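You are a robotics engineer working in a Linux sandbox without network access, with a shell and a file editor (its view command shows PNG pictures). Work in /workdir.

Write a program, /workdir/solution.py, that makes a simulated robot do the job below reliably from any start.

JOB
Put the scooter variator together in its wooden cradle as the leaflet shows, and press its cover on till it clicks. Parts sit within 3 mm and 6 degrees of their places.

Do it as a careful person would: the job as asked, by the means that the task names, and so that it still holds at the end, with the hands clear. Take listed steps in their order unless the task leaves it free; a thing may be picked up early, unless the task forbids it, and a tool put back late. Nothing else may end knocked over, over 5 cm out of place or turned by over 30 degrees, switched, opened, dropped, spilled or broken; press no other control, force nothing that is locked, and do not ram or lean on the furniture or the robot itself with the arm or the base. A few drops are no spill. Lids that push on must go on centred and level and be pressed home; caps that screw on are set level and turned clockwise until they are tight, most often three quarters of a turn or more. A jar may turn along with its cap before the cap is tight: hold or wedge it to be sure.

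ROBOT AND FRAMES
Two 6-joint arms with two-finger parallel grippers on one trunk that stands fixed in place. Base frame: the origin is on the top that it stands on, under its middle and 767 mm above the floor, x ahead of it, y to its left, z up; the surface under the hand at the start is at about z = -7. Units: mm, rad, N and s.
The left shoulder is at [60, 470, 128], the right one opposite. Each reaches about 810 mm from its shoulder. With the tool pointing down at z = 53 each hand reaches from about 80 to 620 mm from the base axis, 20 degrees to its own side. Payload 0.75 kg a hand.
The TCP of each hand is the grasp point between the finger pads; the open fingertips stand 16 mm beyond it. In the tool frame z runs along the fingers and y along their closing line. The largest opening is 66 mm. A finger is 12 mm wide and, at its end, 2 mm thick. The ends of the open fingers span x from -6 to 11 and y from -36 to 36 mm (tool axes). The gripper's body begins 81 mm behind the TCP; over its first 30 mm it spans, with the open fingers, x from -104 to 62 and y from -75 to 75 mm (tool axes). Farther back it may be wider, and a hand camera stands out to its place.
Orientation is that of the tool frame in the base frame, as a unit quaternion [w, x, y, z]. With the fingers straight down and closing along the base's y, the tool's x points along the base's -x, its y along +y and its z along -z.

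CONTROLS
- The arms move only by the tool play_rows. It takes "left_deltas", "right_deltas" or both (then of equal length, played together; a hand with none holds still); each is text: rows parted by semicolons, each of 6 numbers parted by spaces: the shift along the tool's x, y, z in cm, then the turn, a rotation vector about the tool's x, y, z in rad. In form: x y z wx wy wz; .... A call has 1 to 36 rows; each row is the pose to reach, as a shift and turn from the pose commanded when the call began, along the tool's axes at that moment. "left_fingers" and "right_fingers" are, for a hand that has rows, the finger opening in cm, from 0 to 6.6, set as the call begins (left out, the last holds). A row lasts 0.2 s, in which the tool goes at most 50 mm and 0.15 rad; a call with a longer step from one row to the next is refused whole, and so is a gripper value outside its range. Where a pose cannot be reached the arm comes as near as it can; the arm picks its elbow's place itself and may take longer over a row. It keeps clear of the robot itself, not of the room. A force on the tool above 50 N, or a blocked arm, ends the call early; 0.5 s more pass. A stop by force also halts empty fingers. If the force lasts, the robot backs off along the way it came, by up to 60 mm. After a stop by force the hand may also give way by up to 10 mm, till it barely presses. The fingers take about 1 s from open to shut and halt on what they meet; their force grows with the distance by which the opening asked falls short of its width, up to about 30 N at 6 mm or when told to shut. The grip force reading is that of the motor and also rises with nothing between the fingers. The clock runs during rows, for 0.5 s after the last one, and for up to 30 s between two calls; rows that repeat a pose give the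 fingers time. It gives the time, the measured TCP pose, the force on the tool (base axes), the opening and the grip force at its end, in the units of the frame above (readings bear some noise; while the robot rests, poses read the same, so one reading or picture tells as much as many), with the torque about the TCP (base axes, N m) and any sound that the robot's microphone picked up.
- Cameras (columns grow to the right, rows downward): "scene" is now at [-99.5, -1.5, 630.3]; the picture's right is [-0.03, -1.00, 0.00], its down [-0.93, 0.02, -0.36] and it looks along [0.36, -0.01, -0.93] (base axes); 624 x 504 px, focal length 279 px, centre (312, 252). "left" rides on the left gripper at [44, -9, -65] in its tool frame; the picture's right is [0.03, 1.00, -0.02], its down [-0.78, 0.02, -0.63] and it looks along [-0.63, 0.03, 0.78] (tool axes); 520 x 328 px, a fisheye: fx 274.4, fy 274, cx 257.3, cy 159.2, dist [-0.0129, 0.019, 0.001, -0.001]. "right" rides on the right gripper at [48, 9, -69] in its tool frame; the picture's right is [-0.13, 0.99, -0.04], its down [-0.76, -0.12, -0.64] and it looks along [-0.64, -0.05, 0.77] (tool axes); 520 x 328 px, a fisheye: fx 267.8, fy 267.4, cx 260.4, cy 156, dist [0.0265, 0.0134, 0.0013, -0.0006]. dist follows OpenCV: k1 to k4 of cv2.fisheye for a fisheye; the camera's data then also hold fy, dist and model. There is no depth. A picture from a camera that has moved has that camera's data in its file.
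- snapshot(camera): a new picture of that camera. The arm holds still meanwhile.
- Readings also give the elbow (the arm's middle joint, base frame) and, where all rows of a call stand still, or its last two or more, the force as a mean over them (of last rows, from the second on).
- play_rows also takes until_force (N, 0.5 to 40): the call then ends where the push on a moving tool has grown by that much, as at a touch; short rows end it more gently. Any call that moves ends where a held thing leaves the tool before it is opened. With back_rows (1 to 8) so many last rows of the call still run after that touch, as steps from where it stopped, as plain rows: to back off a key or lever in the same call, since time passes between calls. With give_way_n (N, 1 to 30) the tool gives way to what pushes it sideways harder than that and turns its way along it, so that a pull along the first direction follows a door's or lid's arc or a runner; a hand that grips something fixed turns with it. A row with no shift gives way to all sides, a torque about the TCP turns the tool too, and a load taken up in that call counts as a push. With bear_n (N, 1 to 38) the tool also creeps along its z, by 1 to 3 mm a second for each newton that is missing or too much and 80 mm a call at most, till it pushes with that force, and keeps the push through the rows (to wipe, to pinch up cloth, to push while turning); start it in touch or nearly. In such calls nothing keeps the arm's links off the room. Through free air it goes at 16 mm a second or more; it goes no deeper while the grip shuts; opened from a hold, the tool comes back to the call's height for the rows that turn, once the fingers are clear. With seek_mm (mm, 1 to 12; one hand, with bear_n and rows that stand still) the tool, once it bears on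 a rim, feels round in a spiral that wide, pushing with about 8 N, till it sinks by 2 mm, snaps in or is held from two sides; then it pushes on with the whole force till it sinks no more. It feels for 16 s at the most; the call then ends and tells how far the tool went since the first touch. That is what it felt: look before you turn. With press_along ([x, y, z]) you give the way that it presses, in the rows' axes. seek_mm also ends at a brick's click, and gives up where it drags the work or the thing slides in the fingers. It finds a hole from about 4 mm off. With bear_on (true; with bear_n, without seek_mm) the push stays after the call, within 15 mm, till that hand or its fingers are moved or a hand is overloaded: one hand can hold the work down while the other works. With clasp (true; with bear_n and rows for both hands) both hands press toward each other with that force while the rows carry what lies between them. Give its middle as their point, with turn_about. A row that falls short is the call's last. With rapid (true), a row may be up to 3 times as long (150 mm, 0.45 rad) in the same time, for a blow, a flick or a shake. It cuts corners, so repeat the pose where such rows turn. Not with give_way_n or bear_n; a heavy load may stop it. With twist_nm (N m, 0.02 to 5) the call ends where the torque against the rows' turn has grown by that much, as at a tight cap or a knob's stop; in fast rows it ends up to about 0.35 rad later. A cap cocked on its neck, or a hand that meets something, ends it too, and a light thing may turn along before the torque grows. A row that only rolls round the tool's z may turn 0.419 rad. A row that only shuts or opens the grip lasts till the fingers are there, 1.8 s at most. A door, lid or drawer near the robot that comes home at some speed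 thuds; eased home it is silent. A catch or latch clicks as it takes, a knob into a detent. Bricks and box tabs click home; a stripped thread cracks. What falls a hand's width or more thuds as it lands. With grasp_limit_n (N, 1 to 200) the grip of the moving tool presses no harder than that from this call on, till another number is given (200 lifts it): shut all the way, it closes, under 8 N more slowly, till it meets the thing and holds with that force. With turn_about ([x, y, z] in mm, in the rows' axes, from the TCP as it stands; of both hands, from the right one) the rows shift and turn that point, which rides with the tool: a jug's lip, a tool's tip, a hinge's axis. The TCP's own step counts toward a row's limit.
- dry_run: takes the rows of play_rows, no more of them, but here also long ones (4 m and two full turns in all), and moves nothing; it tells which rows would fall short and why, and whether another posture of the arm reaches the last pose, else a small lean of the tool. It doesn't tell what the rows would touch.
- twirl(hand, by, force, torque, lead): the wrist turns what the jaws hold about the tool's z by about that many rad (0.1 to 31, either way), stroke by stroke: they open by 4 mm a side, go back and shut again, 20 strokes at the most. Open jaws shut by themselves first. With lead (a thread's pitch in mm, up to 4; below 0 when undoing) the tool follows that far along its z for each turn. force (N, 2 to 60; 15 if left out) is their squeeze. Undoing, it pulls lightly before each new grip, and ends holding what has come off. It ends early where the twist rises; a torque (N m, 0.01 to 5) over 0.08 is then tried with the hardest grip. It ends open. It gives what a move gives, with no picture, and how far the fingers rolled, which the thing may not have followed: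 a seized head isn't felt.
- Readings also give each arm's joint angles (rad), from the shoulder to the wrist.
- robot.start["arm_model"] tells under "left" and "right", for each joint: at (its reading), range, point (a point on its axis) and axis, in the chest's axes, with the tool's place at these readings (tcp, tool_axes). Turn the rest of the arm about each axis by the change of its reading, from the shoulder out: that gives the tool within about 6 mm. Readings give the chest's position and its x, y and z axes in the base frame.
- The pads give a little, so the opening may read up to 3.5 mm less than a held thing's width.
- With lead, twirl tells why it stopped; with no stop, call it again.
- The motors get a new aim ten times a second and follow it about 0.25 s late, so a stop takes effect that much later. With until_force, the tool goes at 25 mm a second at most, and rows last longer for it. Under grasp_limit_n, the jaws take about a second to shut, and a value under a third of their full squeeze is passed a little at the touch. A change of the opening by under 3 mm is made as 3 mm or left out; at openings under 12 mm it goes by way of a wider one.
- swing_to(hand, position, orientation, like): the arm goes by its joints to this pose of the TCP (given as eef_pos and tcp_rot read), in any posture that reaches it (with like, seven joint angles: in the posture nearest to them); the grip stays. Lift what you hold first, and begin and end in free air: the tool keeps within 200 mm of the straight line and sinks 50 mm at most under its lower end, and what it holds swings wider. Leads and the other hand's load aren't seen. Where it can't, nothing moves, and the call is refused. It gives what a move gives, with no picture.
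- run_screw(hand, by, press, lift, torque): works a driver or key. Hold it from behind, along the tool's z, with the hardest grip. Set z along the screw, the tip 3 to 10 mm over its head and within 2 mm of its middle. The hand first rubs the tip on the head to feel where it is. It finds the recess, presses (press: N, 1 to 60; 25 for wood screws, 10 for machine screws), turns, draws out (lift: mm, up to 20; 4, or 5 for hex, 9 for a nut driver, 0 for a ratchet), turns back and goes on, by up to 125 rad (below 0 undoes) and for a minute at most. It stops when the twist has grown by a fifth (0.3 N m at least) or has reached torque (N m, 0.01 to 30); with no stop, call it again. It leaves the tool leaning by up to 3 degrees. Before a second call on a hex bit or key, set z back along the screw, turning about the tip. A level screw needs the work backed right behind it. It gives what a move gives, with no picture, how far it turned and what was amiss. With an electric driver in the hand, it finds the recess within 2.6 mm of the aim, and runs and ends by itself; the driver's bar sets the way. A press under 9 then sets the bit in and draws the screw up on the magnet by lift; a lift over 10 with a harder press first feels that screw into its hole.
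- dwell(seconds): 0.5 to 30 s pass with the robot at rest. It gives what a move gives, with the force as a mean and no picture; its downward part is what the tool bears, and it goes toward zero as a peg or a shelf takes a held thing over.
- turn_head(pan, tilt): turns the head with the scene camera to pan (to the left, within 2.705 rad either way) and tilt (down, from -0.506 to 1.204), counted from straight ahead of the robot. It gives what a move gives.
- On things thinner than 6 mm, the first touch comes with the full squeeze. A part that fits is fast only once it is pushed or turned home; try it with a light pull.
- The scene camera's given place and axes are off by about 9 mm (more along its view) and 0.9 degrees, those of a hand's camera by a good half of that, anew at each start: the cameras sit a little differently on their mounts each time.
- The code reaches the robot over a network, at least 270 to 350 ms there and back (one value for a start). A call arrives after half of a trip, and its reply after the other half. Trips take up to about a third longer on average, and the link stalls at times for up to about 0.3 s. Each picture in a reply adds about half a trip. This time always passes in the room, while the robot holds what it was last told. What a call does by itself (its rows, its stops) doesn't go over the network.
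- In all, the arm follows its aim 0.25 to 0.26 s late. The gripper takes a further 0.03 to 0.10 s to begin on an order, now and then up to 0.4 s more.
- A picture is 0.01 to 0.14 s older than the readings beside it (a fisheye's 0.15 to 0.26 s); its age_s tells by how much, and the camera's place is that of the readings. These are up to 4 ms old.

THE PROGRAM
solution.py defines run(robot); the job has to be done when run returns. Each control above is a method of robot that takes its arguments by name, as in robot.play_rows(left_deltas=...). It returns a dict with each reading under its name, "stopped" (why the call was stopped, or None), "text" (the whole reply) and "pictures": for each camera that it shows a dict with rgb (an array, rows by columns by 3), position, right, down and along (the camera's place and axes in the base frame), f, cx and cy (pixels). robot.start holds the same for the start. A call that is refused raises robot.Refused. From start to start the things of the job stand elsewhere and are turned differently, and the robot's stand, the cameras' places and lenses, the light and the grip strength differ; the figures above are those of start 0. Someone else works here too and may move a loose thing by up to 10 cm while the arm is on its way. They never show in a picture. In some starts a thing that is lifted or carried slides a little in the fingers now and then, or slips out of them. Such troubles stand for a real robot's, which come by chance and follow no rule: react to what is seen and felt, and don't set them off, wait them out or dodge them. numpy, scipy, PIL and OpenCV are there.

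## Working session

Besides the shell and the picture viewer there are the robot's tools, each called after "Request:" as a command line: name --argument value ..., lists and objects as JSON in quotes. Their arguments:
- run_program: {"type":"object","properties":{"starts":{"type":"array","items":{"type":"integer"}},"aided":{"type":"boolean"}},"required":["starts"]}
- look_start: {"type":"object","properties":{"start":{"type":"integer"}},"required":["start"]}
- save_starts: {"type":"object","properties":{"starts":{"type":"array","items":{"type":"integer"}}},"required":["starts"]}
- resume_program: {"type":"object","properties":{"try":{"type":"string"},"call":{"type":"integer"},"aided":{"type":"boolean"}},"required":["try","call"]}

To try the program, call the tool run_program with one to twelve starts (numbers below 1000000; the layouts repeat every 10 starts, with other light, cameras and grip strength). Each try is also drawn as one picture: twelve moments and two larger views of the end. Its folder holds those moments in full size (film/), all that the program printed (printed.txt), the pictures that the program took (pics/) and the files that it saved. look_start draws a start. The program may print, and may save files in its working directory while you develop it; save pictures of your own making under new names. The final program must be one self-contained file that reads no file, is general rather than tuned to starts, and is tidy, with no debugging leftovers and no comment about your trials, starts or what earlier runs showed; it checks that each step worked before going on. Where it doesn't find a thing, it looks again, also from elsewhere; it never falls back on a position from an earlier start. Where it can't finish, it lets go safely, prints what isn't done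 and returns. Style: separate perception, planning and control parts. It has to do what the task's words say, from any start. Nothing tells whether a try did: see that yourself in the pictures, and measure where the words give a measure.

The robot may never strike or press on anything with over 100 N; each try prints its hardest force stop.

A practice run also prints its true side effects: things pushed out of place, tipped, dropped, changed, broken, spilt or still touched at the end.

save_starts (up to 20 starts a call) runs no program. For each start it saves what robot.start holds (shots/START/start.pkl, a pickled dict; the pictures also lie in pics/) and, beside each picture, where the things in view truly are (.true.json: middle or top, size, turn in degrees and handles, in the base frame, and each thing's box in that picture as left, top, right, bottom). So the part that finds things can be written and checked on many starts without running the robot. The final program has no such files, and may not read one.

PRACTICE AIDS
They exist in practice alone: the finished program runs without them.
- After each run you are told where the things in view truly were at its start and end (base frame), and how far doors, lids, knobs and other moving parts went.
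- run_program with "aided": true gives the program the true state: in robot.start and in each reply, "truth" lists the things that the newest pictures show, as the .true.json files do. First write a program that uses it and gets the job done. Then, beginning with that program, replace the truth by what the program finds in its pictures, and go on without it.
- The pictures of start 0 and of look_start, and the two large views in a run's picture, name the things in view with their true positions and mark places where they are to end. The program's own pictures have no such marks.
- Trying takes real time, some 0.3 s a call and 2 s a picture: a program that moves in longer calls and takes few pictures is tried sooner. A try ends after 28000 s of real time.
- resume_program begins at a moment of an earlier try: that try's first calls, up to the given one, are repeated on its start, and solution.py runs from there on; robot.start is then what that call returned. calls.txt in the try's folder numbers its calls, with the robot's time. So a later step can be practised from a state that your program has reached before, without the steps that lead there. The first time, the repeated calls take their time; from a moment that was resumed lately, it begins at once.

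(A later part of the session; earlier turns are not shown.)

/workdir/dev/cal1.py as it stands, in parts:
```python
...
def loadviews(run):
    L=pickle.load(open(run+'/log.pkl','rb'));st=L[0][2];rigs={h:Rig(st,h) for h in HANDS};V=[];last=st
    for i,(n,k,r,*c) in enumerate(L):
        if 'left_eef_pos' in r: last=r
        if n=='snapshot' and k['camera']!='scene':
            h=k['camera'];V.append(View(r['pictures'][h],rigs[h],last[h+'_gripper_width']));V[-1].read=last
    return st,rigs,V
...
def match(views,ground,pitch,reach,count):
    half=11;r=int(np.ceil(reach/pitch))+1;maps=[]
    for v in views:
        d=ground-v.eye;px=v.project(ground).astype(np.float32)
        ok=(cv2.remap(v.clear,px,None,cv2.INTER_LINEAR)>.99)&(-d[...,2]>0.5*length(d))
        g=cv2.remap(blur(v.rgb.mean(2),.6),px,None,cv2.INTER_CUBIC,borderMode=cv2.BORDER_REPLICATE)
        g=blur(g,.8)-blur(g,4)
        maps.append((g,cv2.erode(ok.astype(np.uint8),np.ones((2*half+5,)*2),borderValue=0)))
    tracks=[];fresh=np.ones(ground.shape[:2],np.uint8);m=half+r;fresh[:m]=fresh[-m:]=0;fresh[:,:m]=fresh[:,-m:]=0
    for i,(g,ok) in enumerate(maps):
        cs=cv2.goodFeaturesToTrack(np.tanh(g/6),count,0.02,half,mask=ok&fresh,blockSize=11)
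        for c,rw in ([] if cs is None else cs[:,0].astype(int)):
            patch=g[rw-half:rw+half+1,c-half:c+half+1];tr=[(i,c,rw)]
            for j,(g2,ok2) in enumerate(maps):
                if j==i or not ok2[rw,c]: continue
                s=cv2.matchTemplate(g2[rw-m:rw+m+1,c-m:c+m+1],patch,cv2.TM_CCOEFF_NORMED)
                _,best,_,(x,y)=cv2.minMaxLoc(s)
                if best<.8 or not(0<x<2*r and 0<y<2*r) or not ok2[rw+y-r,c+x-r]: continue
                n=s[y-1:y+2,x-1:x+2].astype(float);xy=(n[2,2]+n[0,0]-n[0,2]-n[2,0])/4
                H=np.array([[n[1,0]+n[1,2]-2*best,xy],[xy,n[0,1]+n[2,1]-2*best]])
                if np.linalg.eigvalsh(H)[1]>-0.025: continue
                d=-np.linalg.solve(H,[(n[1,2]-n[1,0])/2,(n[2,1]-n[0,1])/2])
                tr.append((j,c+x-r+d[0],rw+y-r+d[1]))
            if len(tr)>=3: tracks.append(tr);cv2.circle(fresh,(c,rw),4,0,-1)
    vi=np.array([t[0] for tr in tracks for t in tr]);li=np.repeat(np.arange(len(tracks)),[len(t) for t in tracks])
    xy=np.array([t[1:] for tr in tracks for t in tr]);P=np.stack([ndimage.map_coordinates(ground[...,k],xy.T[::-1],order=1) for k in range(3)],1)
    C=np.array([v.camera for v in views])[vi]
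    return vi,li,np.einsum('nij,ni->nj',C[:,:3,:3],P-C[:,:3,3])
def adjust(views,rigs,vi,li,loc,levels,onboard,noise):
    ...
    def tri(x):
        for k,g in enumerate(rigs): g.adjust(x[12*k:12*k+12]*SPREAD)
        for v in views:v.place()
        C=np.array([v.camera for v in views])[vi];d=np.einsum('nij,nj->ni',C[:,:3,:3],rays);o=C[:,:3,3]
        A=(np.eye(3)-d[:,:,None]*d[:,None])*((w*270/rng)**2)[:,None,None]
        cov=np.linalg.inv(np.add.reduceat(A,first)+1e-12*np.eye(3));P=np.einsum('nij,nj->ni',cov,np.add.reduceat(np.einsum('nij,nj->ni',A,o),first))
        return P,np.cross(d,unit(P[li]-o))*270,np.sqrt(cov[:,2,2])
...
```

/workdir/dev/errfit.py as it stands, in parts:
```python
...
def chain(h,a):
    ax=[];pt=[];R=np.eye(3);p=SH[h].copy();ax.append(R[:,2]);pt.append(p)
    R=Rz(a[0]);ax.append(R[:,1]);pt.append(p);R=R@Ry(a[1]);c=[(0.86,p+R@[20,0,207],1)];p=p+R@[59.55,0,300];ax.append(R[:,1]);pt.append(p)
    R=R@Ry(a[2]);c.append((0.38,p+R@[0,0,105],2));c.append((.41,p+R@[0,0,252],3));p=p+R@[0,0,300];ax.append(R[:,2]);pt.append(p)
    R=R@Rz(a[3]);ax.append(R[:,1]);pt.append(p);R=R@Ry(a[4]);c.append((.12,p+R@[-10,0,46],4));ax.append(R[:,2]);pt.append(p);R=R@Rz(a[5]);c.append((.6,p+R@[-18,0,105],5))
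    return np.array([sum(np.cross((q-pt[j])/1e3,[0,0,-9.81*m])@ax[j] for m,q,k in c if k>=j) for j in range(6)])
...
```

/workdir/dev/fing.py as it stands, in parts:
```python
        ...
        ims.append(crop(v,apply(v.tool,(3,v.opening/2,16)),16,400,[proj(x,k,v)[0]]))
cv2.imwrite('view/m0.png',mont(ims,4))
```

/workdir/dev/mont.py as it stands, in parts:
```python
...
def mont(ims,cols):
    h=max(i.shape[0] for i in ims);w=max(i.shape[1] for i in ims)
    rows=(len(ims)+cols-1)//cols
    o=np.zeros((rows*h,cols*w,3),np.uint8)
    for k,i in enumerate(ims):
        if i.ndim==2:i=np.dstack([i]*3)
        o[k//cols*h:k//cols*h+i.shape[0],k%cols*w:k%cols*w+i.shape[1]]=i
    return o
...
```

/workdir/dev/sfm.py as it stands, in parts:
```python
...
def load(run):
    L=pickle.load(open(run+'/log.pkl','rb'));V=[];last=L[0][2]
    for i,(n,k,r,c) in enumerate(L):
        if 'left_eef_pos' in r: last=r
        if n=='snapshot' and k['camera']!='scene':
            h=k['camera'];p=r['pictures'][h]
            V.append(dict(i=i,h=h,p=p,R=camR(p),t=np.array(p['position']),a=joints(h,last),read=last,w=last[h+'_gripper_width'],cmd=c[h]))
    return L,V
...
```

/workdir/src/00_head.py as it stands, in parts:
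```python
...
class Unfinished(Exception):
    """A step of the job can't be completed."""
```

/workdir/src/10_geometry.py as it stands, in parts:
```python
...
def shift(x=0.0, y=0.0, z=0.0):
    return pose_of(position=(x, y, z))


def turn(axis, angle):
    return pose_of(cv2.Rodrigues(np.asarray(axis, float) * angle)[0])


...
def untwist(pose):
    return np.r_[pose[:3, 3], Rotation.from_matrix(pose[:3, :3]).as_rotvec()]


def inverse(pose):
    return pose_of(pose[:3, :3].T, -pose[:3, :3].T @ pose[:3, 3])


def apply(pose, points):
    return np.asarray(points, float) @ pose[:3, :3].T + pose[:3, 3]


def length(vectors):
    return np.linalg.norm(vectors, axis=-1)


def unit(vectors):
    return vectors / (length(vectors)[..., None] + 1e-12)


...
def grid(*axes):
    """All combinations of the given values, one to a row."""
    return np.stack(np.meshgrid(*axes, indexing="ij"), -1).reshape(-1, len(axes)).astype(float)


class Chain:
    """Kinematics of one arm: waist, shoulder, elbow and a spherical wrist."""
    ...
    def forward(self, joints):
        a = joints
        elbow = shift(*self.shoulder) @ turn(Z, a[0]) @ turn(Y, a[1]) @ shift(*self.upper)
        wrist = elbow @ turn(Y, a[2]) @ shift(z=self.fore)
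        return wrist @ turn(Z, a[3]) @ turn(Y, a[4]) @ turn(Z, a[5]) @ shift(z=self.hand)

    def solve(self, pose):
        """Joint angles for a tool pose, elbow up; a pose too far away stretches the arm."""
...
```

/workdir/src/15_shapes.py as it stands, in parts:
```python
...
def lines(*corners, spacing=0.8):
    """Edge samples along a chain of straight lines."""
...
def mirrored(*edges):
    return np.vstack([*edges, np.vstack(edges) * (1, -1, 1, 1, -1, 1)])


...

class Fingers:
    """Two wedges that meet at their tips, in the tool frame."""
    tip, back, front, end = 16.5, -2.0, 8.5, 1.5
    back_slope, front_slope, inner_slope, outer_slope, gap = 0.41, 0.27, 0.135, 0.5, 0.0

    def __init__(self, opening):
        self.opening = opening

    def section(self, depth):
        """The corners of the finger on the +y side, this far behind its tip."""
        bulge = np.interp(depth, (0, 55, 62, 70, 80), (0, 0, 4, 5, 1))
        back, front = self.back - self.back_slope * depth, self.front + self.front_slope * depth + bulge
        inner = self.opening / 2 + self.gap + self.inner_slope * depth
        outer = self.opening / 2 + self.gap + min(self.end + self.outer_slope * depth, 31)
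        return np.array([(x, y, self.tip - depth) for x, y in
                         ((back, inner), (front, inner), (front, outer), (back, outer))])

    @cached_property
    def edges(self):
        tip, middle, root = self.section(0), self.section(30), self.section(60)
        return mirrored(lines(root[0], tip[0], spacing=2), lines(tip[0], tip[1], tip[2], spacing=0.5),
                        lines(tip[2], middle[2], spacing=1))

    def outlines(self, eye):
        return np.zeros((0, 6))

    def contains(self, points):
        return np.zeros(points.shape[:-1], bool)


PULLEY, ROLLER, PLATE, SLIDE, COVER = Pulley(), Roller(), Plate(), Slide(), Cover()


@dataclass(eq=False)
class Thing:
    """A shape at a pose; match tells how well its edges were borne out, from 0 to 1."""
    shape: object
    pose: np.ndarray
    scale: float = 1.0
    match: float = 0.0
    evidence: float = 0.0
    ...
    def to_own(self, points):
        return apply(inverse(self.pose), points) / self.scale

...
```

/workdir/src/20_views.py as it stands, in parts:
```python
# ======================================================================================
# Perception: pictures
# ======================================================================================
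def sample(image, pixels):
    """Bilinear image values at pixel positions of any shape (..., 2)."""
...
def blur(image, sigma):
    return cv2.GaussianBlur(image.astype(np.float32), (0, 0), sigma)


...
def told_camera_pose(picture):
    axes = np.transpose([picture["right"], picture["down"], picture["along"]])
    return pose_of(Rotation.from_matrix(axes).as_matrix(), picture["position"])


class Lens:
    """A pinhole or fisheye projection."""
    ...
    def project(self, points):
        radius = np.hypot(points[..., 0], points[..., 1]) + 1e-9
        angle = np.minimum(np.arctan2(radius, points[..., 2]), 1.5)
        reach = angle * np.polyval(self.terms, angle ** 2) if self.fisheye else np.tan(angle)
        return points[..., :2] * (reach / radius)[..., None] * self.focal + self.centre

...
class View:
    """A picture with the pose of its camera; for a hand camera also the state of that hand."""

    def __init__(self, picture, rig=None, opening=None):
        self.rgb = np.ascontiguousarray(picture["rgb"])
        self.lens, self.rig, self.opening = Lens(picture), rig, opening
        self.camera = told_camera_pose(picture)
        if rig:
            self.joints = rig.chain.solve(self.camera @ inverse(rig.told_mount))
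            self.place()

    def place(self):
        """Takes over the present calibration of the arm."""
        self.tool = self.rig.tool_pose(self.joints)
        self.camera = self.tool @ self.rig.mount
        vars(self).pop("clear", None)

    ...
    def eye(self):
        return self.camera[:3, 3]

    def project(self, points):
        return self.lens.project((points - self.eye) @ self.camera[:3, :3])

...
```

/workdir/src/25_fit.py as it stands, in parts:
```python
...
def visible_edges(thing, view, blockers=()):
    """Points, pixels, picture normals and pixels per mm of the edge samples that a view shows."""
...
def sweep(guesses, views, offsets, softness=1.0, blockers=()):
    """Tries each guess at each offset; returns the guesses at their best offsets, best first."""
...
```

```bash
cd /workdir && export OMP_NUM_THREADS=1 OPENBLAS_NUM_THREADS=1 && python3 - <<'E'
p='src/15_shapes.py';s=open(p).read()
a=s.index("class Fingers:");b=s.index("PULLEY, ROLLER")
s=s[:a]+'''class Fingers:
    """Two wedges that meet at their tips, in the tool frame."""
    tips = np.array([3.3, 0.25, 16.0])

    def __init__(self, opening):
        self.half = opening / 2

    def section(self, depth):
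        """The corners of the finger on the +y side, this far behind its tip."""
        bulge = np.interp(depth, (0, 55, 62, 70, 80), (0, 0, 4, 5, 1))
        back, front = -2 - 0.39 * depth, 8.5 + 0.27 * depth + bulge
        inner, outer = self.half + 0.11 * depth, self.half + min(1.8 + 0.47 * depth, 31)
        return np.array([(x, y, self.tips[2] - depth) for x, y in
                         ((back, inner), (front, inner), (front, outer), (back, outer))])

    @cached_property
    def edges(self):
        outline = np.vstack([lines((-19.72, 5.05, -34.57), (-1.62, 0, 15.43), spacing=2),
                             lines((-0.5, 0, 15.43), (7, 0, 15.43), spacing=0.5),
                             lines((8.42, 2.24, 14.43), (13.0, 12.41, -8.57), spacing=1)])
        return mirrored(outline + (0, self.half, 0, 0, 0, 0)) + (0, self.tips[1], 0, 0, 0, 0)

    @cached_property
    def surface(self):
        """Points all over the hand: fingers, finger rail, the two cameras and the wrist."""
        rims = [lines(*self.section(depth), self.section(depth)[0], spacing=3 + depth / 4)[:, :3]
                for depth in (0, 5, 10, 16, 24, 36, 50, 70)]
        corners = [self.section(depth) for depth in (0, 3, 6, 10, 15, 20, 28, 36, 46, 58, 70)]
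        blocks = [grid((-25, 0, 25), (50, 75), (-66, -95)), grid((38, 64), (0, 24), (-60, -92)),
                  grid((-107, -85, -60), (0, 24), (-92,)), grid((-117,), (0, 24), (-120,)),
                  grid((-80, -40, 0, 40), (0, 40), (-140,)), grid((-45, 0, 45), (0, 45), (-180, -230))]
        side = np.vstack([*rims, *corners, *blocks])
        return np.vstack([side, side * (1, -1, 1)])

    def outlines(self, eye):
        return np.zeros((0, 6))

    def contains(self, points):
        return np.zeros(points.shape[:-1], bool)


'''+s[b:]
open(p,'w').write(s)

p='src/20_views.py';s=open(p).read()
s=s.replace('''    def __init__(self, picture, rig=None, opening=None):
        self.rgb = np.ascontiguousarray(picture["rgb"])
        self.lens, self.rig, self.opening = Lens(picture), rig, opening
        self.camera = told_camera_pose(picture)
        if rig:
            self.joints = rig.chain.solve(self.camera @ inverse(rig.told_mount))
            self.place()
''','''    def __init__(self, picture, rig=None, joints=None, opening=None):
        self.rgb, self.lens = np.ascontiguousarray(picture["rgb"]), Lens(picture)
        self.picture, self.rig, self.joints, self.opening = picture, rig, joints, opening
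        self.camera = told_camera_pose(picture)
        if rig:
            self.place()
''')
open(p,'w').write(s)
p='dev/cal1.py';s=open(p).read()
s=s.replace("View(r['pictures'][h],rigs[h],last","View(r['pictures'][h],rigs[h],rigs[h].chain.solve(told_camera_pose(r['pictures'][h])@inverse(rigs[h].told_mount)),last")
open(p,'w').write(s)
E
cat > src/30_calibration.py <<'E'
# ======================================================================================
# Perception: calibrating the arms and their cameras
# ======================================================================================

class Rig:
    """An arm's kinematics and camera mount, with corrections to what the robot tells of them."""
    likely_errors = np.repeat([0.01, 0.03, 4.0, 0.008], 3)     # arm, wrist, mount shift, mount turn

    def __init__(self, start, hand):
        self.hand, self.chain = hand, Chain(start, hand)
        self.told_mount = inverse(self.chain.start_pose) @ told_camera_pose(start["pictures"][hand])
        self.adjust(np.zeros(12))

    def adjust(self, errors):
        self.errors = errors
        self.mount = shift(*errors[6:9]) @ self.told_mount @ turn(errors[9:], 1.0)

    def tool_pose(self, joints):
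        return self.chain.forward(joints + self.errors[:6])

    def joints_for(self, pose):
        return self.chain.solve(pose) - self.errors[:6]

    def room(self, pose):
        return self.chain.room(self.joints_for(pose))


def sight_fingers(views):
    """Finds the fingers in the mean of one hand's pictures, and moves its camera mount to suit.

    Returns a function that gives the misses on the fingers' outline with the present mount.
    """
    rig, first = views[0].rig, views[0]
    picture = dict(first.picture, rgb=np.mean([view.rgb for view in views], 0).astype(np.uint8))
    mean = View(picture, rig, first.joints, np.median([view.opening for view in views]))
    mean.clear = np.ones_like(mean.clear)
    steps = np.arange(-14, 14.1, 1.0)
    fingers = sweep([Thing(Fingers(mean.opening), mean.tool)], [mean], grid(steps, steps, steps[::2]), 2.0)[0]
    fingers = fit(fingers, [mean], (5, 5, 5, 0.01, 0.01, 0.01), (8, 6, 4, 3, 2, 1.5))
    if fingers.match < 0.5:
        raise Unfinished(f"the {rig.hand} camera doesn't show its fingers")
    points, pixels, normals, _ = visible_edges(fingers, mean)
    points, mount = fingers.to_own(points), inverse(fingers.pose) @ mean.camera
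    rig.adjust(np.r_[rig.errors[:6], (mount - rig.told_mount)[:3, 3],
                     untwist(inverse(rig.told_mount) @ mount)[3:]])
    return lambda: ((mean.lens.project(apply(inverse(rig.mount), points)) - pixels) * normals).sum(1)


def patch_shift(window, patch):
    """Where a patch lies in a window, from its middle; None without a good and sharp match."""
    scores = cv2.matchTemplate(window, patch, cv2.TM_CCOEFF_NORMED)
    _, best, _, (x, y) = cv2.minMaxLoc(scores)
    if best < 0.8 or min(x, y) == 0 or max(x, y) == len(scores) - 1:
        return None
    near = scores[y - 1:y + 2, x - 1:x + 2].astype(float)
    cross = (near[2, 2] + near[0, 0] - near[0, 2] - near[2, 0]) / 4
    curve = np.array([[near[1, 0] + near[1, 2] - 2 * best, cross], [cross, near[0, 1] + near[2, 1] - 2 * best]])
    if np.linalg.eigvalsh(curve)[1] > -0.025:
        return None
    slope = (near[1, 2] - near[1, 0]) / 2, (near[2, 1] - near[0, 1]) / 2
    return (x, y) - np.linalg.solve(curve, slope) - len(scores) // 2


class Marks:
    """Stains, corners and other marks on the ground, each seen in several views."""
    half = 11

    def __init__(self, views, ground, reach, count):
        """ground is a map of points; marks are sought within reach cells, count of them a view."""
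        maps = [self.flattened(view, ground) for view in views]
        wide, tracks = self.half + reach, []
        fresh = np.zeros(ground.shape[:2], np.uint8)
        fresh[wide:-wide, wide:-wide] = 1
        for own, (image, valid) in enumerate(maps):
            corners = cv2.goodFeaturesToTrack(np.tanh(image / 6), count, 0.02, self.half,
                                              mask=valid & fresh, blockSize=11)
            for x, y in [] if corners is None else corners[:, 0].astype(int):
                patch = image[y - self.half:y + self.half + 1, x - self.half:x + self.half + 1]
                track = [(own, x, y)]
                for other, (rival, usable) in enumerate(maps):
                    if other != own and usable[y, x]:
                        step = patch_shift(rival[y - wide:y + wide + 1, x - wide:x + wide + 1], patch)
                        if step is not None and usable[round(y + step[1]), round(x + step[0])]:
                            track.append((other, x + step[0], y + step[1]))
                if len(track) >= 3:
                    tracks.append(track)
                    cv2.circle(fresh, (x, y), 4, 0, -1)
        if len(tracks) < 20:
            raise Unfinished("the hand cameras show too few marks to calibrate the arms")
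        sightings, sizes = np.vstack(tracks), [len(track) for track in tracks]
        self.views, self.seer = views, sightings[:, 0].astype(int)
        self.mark, self.firsts = np.repeat(np.arange(len(tracks)), sizes), np.cumsum([0, *sizes[:-1]])
        points = np.stack([ndimage.map_coordinates(ground[..., k], sightings.T[:0:-1], order=1)
                           for k in range(3)], 1)
        cameras = np.array([view.camera for view in views])[self.seer]
        self.sights = np.einsum("nij,ni->nj", cameras[:, :3, :3], points - cameras[:, :3, 3])
        self.trust = np.ones(len(points))

    def flattened(self, view, ground):
        """The view's fine detail laid on the ground, and where that is fit for matching."""
        pixels, sight = view.project(ground), view.eye - ground
        valid = (sample(view.clear, pixels) > 0.99) & (sight[..., 2] > 0.5 * length(sight))
        image = sample(blur(view.rgb.mean(2), 0.5), pixels)
        kernel = np.ones((2 * self.half + 5,) * 2)
        return blur(image, 0.8) - blur(image, 4), cv2.erode(valid.astype(np.uint8), kernel, borderValue=0)

    def triangulate(self):
        """The marks' places, how unsure their heights are, and each sighting's miss in pixels."""
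        for view in self.views:
            view.place()
        cameras, focal = np.array([view.camera for view in self.views])[self.seer], self.views[0].lens.focal[0]
        eyes, rays = cameras[:, :3, 3], np.einsum("nij,nj->ni", cameras[:, :3, :3], unit(self.sights))
        pulls = np.eye(3) - rays[:, :, None] * rays[:, None]
        pulls *= ((self.trust * focal / length(self.sights)) ** 2)[:, None, None]
        spread = np.linalg.inv(np.add.reduceat(pulls, self.firsts) + 1e-12 * np.eye(3))
        points = (spread @ np.add.reduceat(pulls @ eyes[..., None], self.firsts))[..., 0]
        return points, np.sqrt(spread[:, 2, 2] + 1), np.cross(rays, unit(points[self.mark] - eyes)) * focal


def calibrate(views, bench):
    """Finds the rigs' errors and the table's height, such that all views agree on the marks."""
    rigs = list(dict.fromkeys(view.rig for view in views))
    finger_misses = [sight_fingers([view for view in views if view.rig is rig]) for rig in rigs]
    state = np.r_[np.hstack([rig.errors / Rig.likely_errors for rig in rigs]), bench.table]

    def adopt(state):
        for rig, errors in zip(rigs, state[:-1].reshape(-1, 12)):
            rig.adjust(errors * Rig.likely_errors)
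        for view in views:
            view.place()
        bench.table = state[-1]

    def misses(state, marks, on_table, noise):
        adopt(state)
        points, _, sighted = marks.triangulate()
        return np.r_[(sighted * marks.trust[:, None]).ravel(), (points[:, 2] - bench.table) * on_table,
                     np.hstack([miss() for miss in finger_misses]) * 0.7, state[:-1] * noise]

    for cell, reach, count, noises in ((1.6, 24, 25, (8, 4, 2, 1)), (0.9, 6, 40, (1, 0.5, 0.3)),
                                       (0.7, 3, 60, (0.3, 0.25, 0.25))):
        adopt(state)
        marks = Marks(views, bench.ground(cell), reach, count)
        for noise in noises:
            for _ in range(3):
                points, unsure, sighted = marks.triangulate()
                marks.trust = 1 / np.hypot(1, length(sighted) / noise)
            rise = (points[:, 2] - bench.table) / unsure
            terms = marks, (bench.off_board(points) > 15) / unsure / (1 + (rise / noise / 1.5) ** 2), noise
            now = misses(state, *terms)
            slopes = [(misses(state + nudge, *terms) - now) * 1000 for nudge in np.eye(len(state)) / 1000]
            state = state - np.linalg.lstsq(np.transpose(slopes), now, rcond=None)[0]
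            adopt(state)
    if np.median(length(marks.triangulate()[2])) > 1.0:
        raise Unfinished("the arms could not be calibrated")


E
cat > dev/t.py <<'E'
import sys;sys.path.insert(0,'dev')
from cal1 import *
from mont import *
ims=[]
for s in range(20):
    st=pickle.load(open(f'shots/{s}/start.pkl','rb'));v=View(st['pictures']['scene'])
    xs,ys=np.arange(620,-50,-2.5),np.arange(620,-620,-2.5);g=grid(xs,ys,[0]).reshape(len(xs),len(ys),3)
    im=sample(v.rgb,v.project(g))[...,::-1].copy();cv2.putText(im,str(s),(5,20),0,.7,(0,0,255),2);ims.append(im)
cv2.imwrite('view/m0.png',mont(ims[:12],4))
E
python3 dev/t.py
```

```text
(no output)
```

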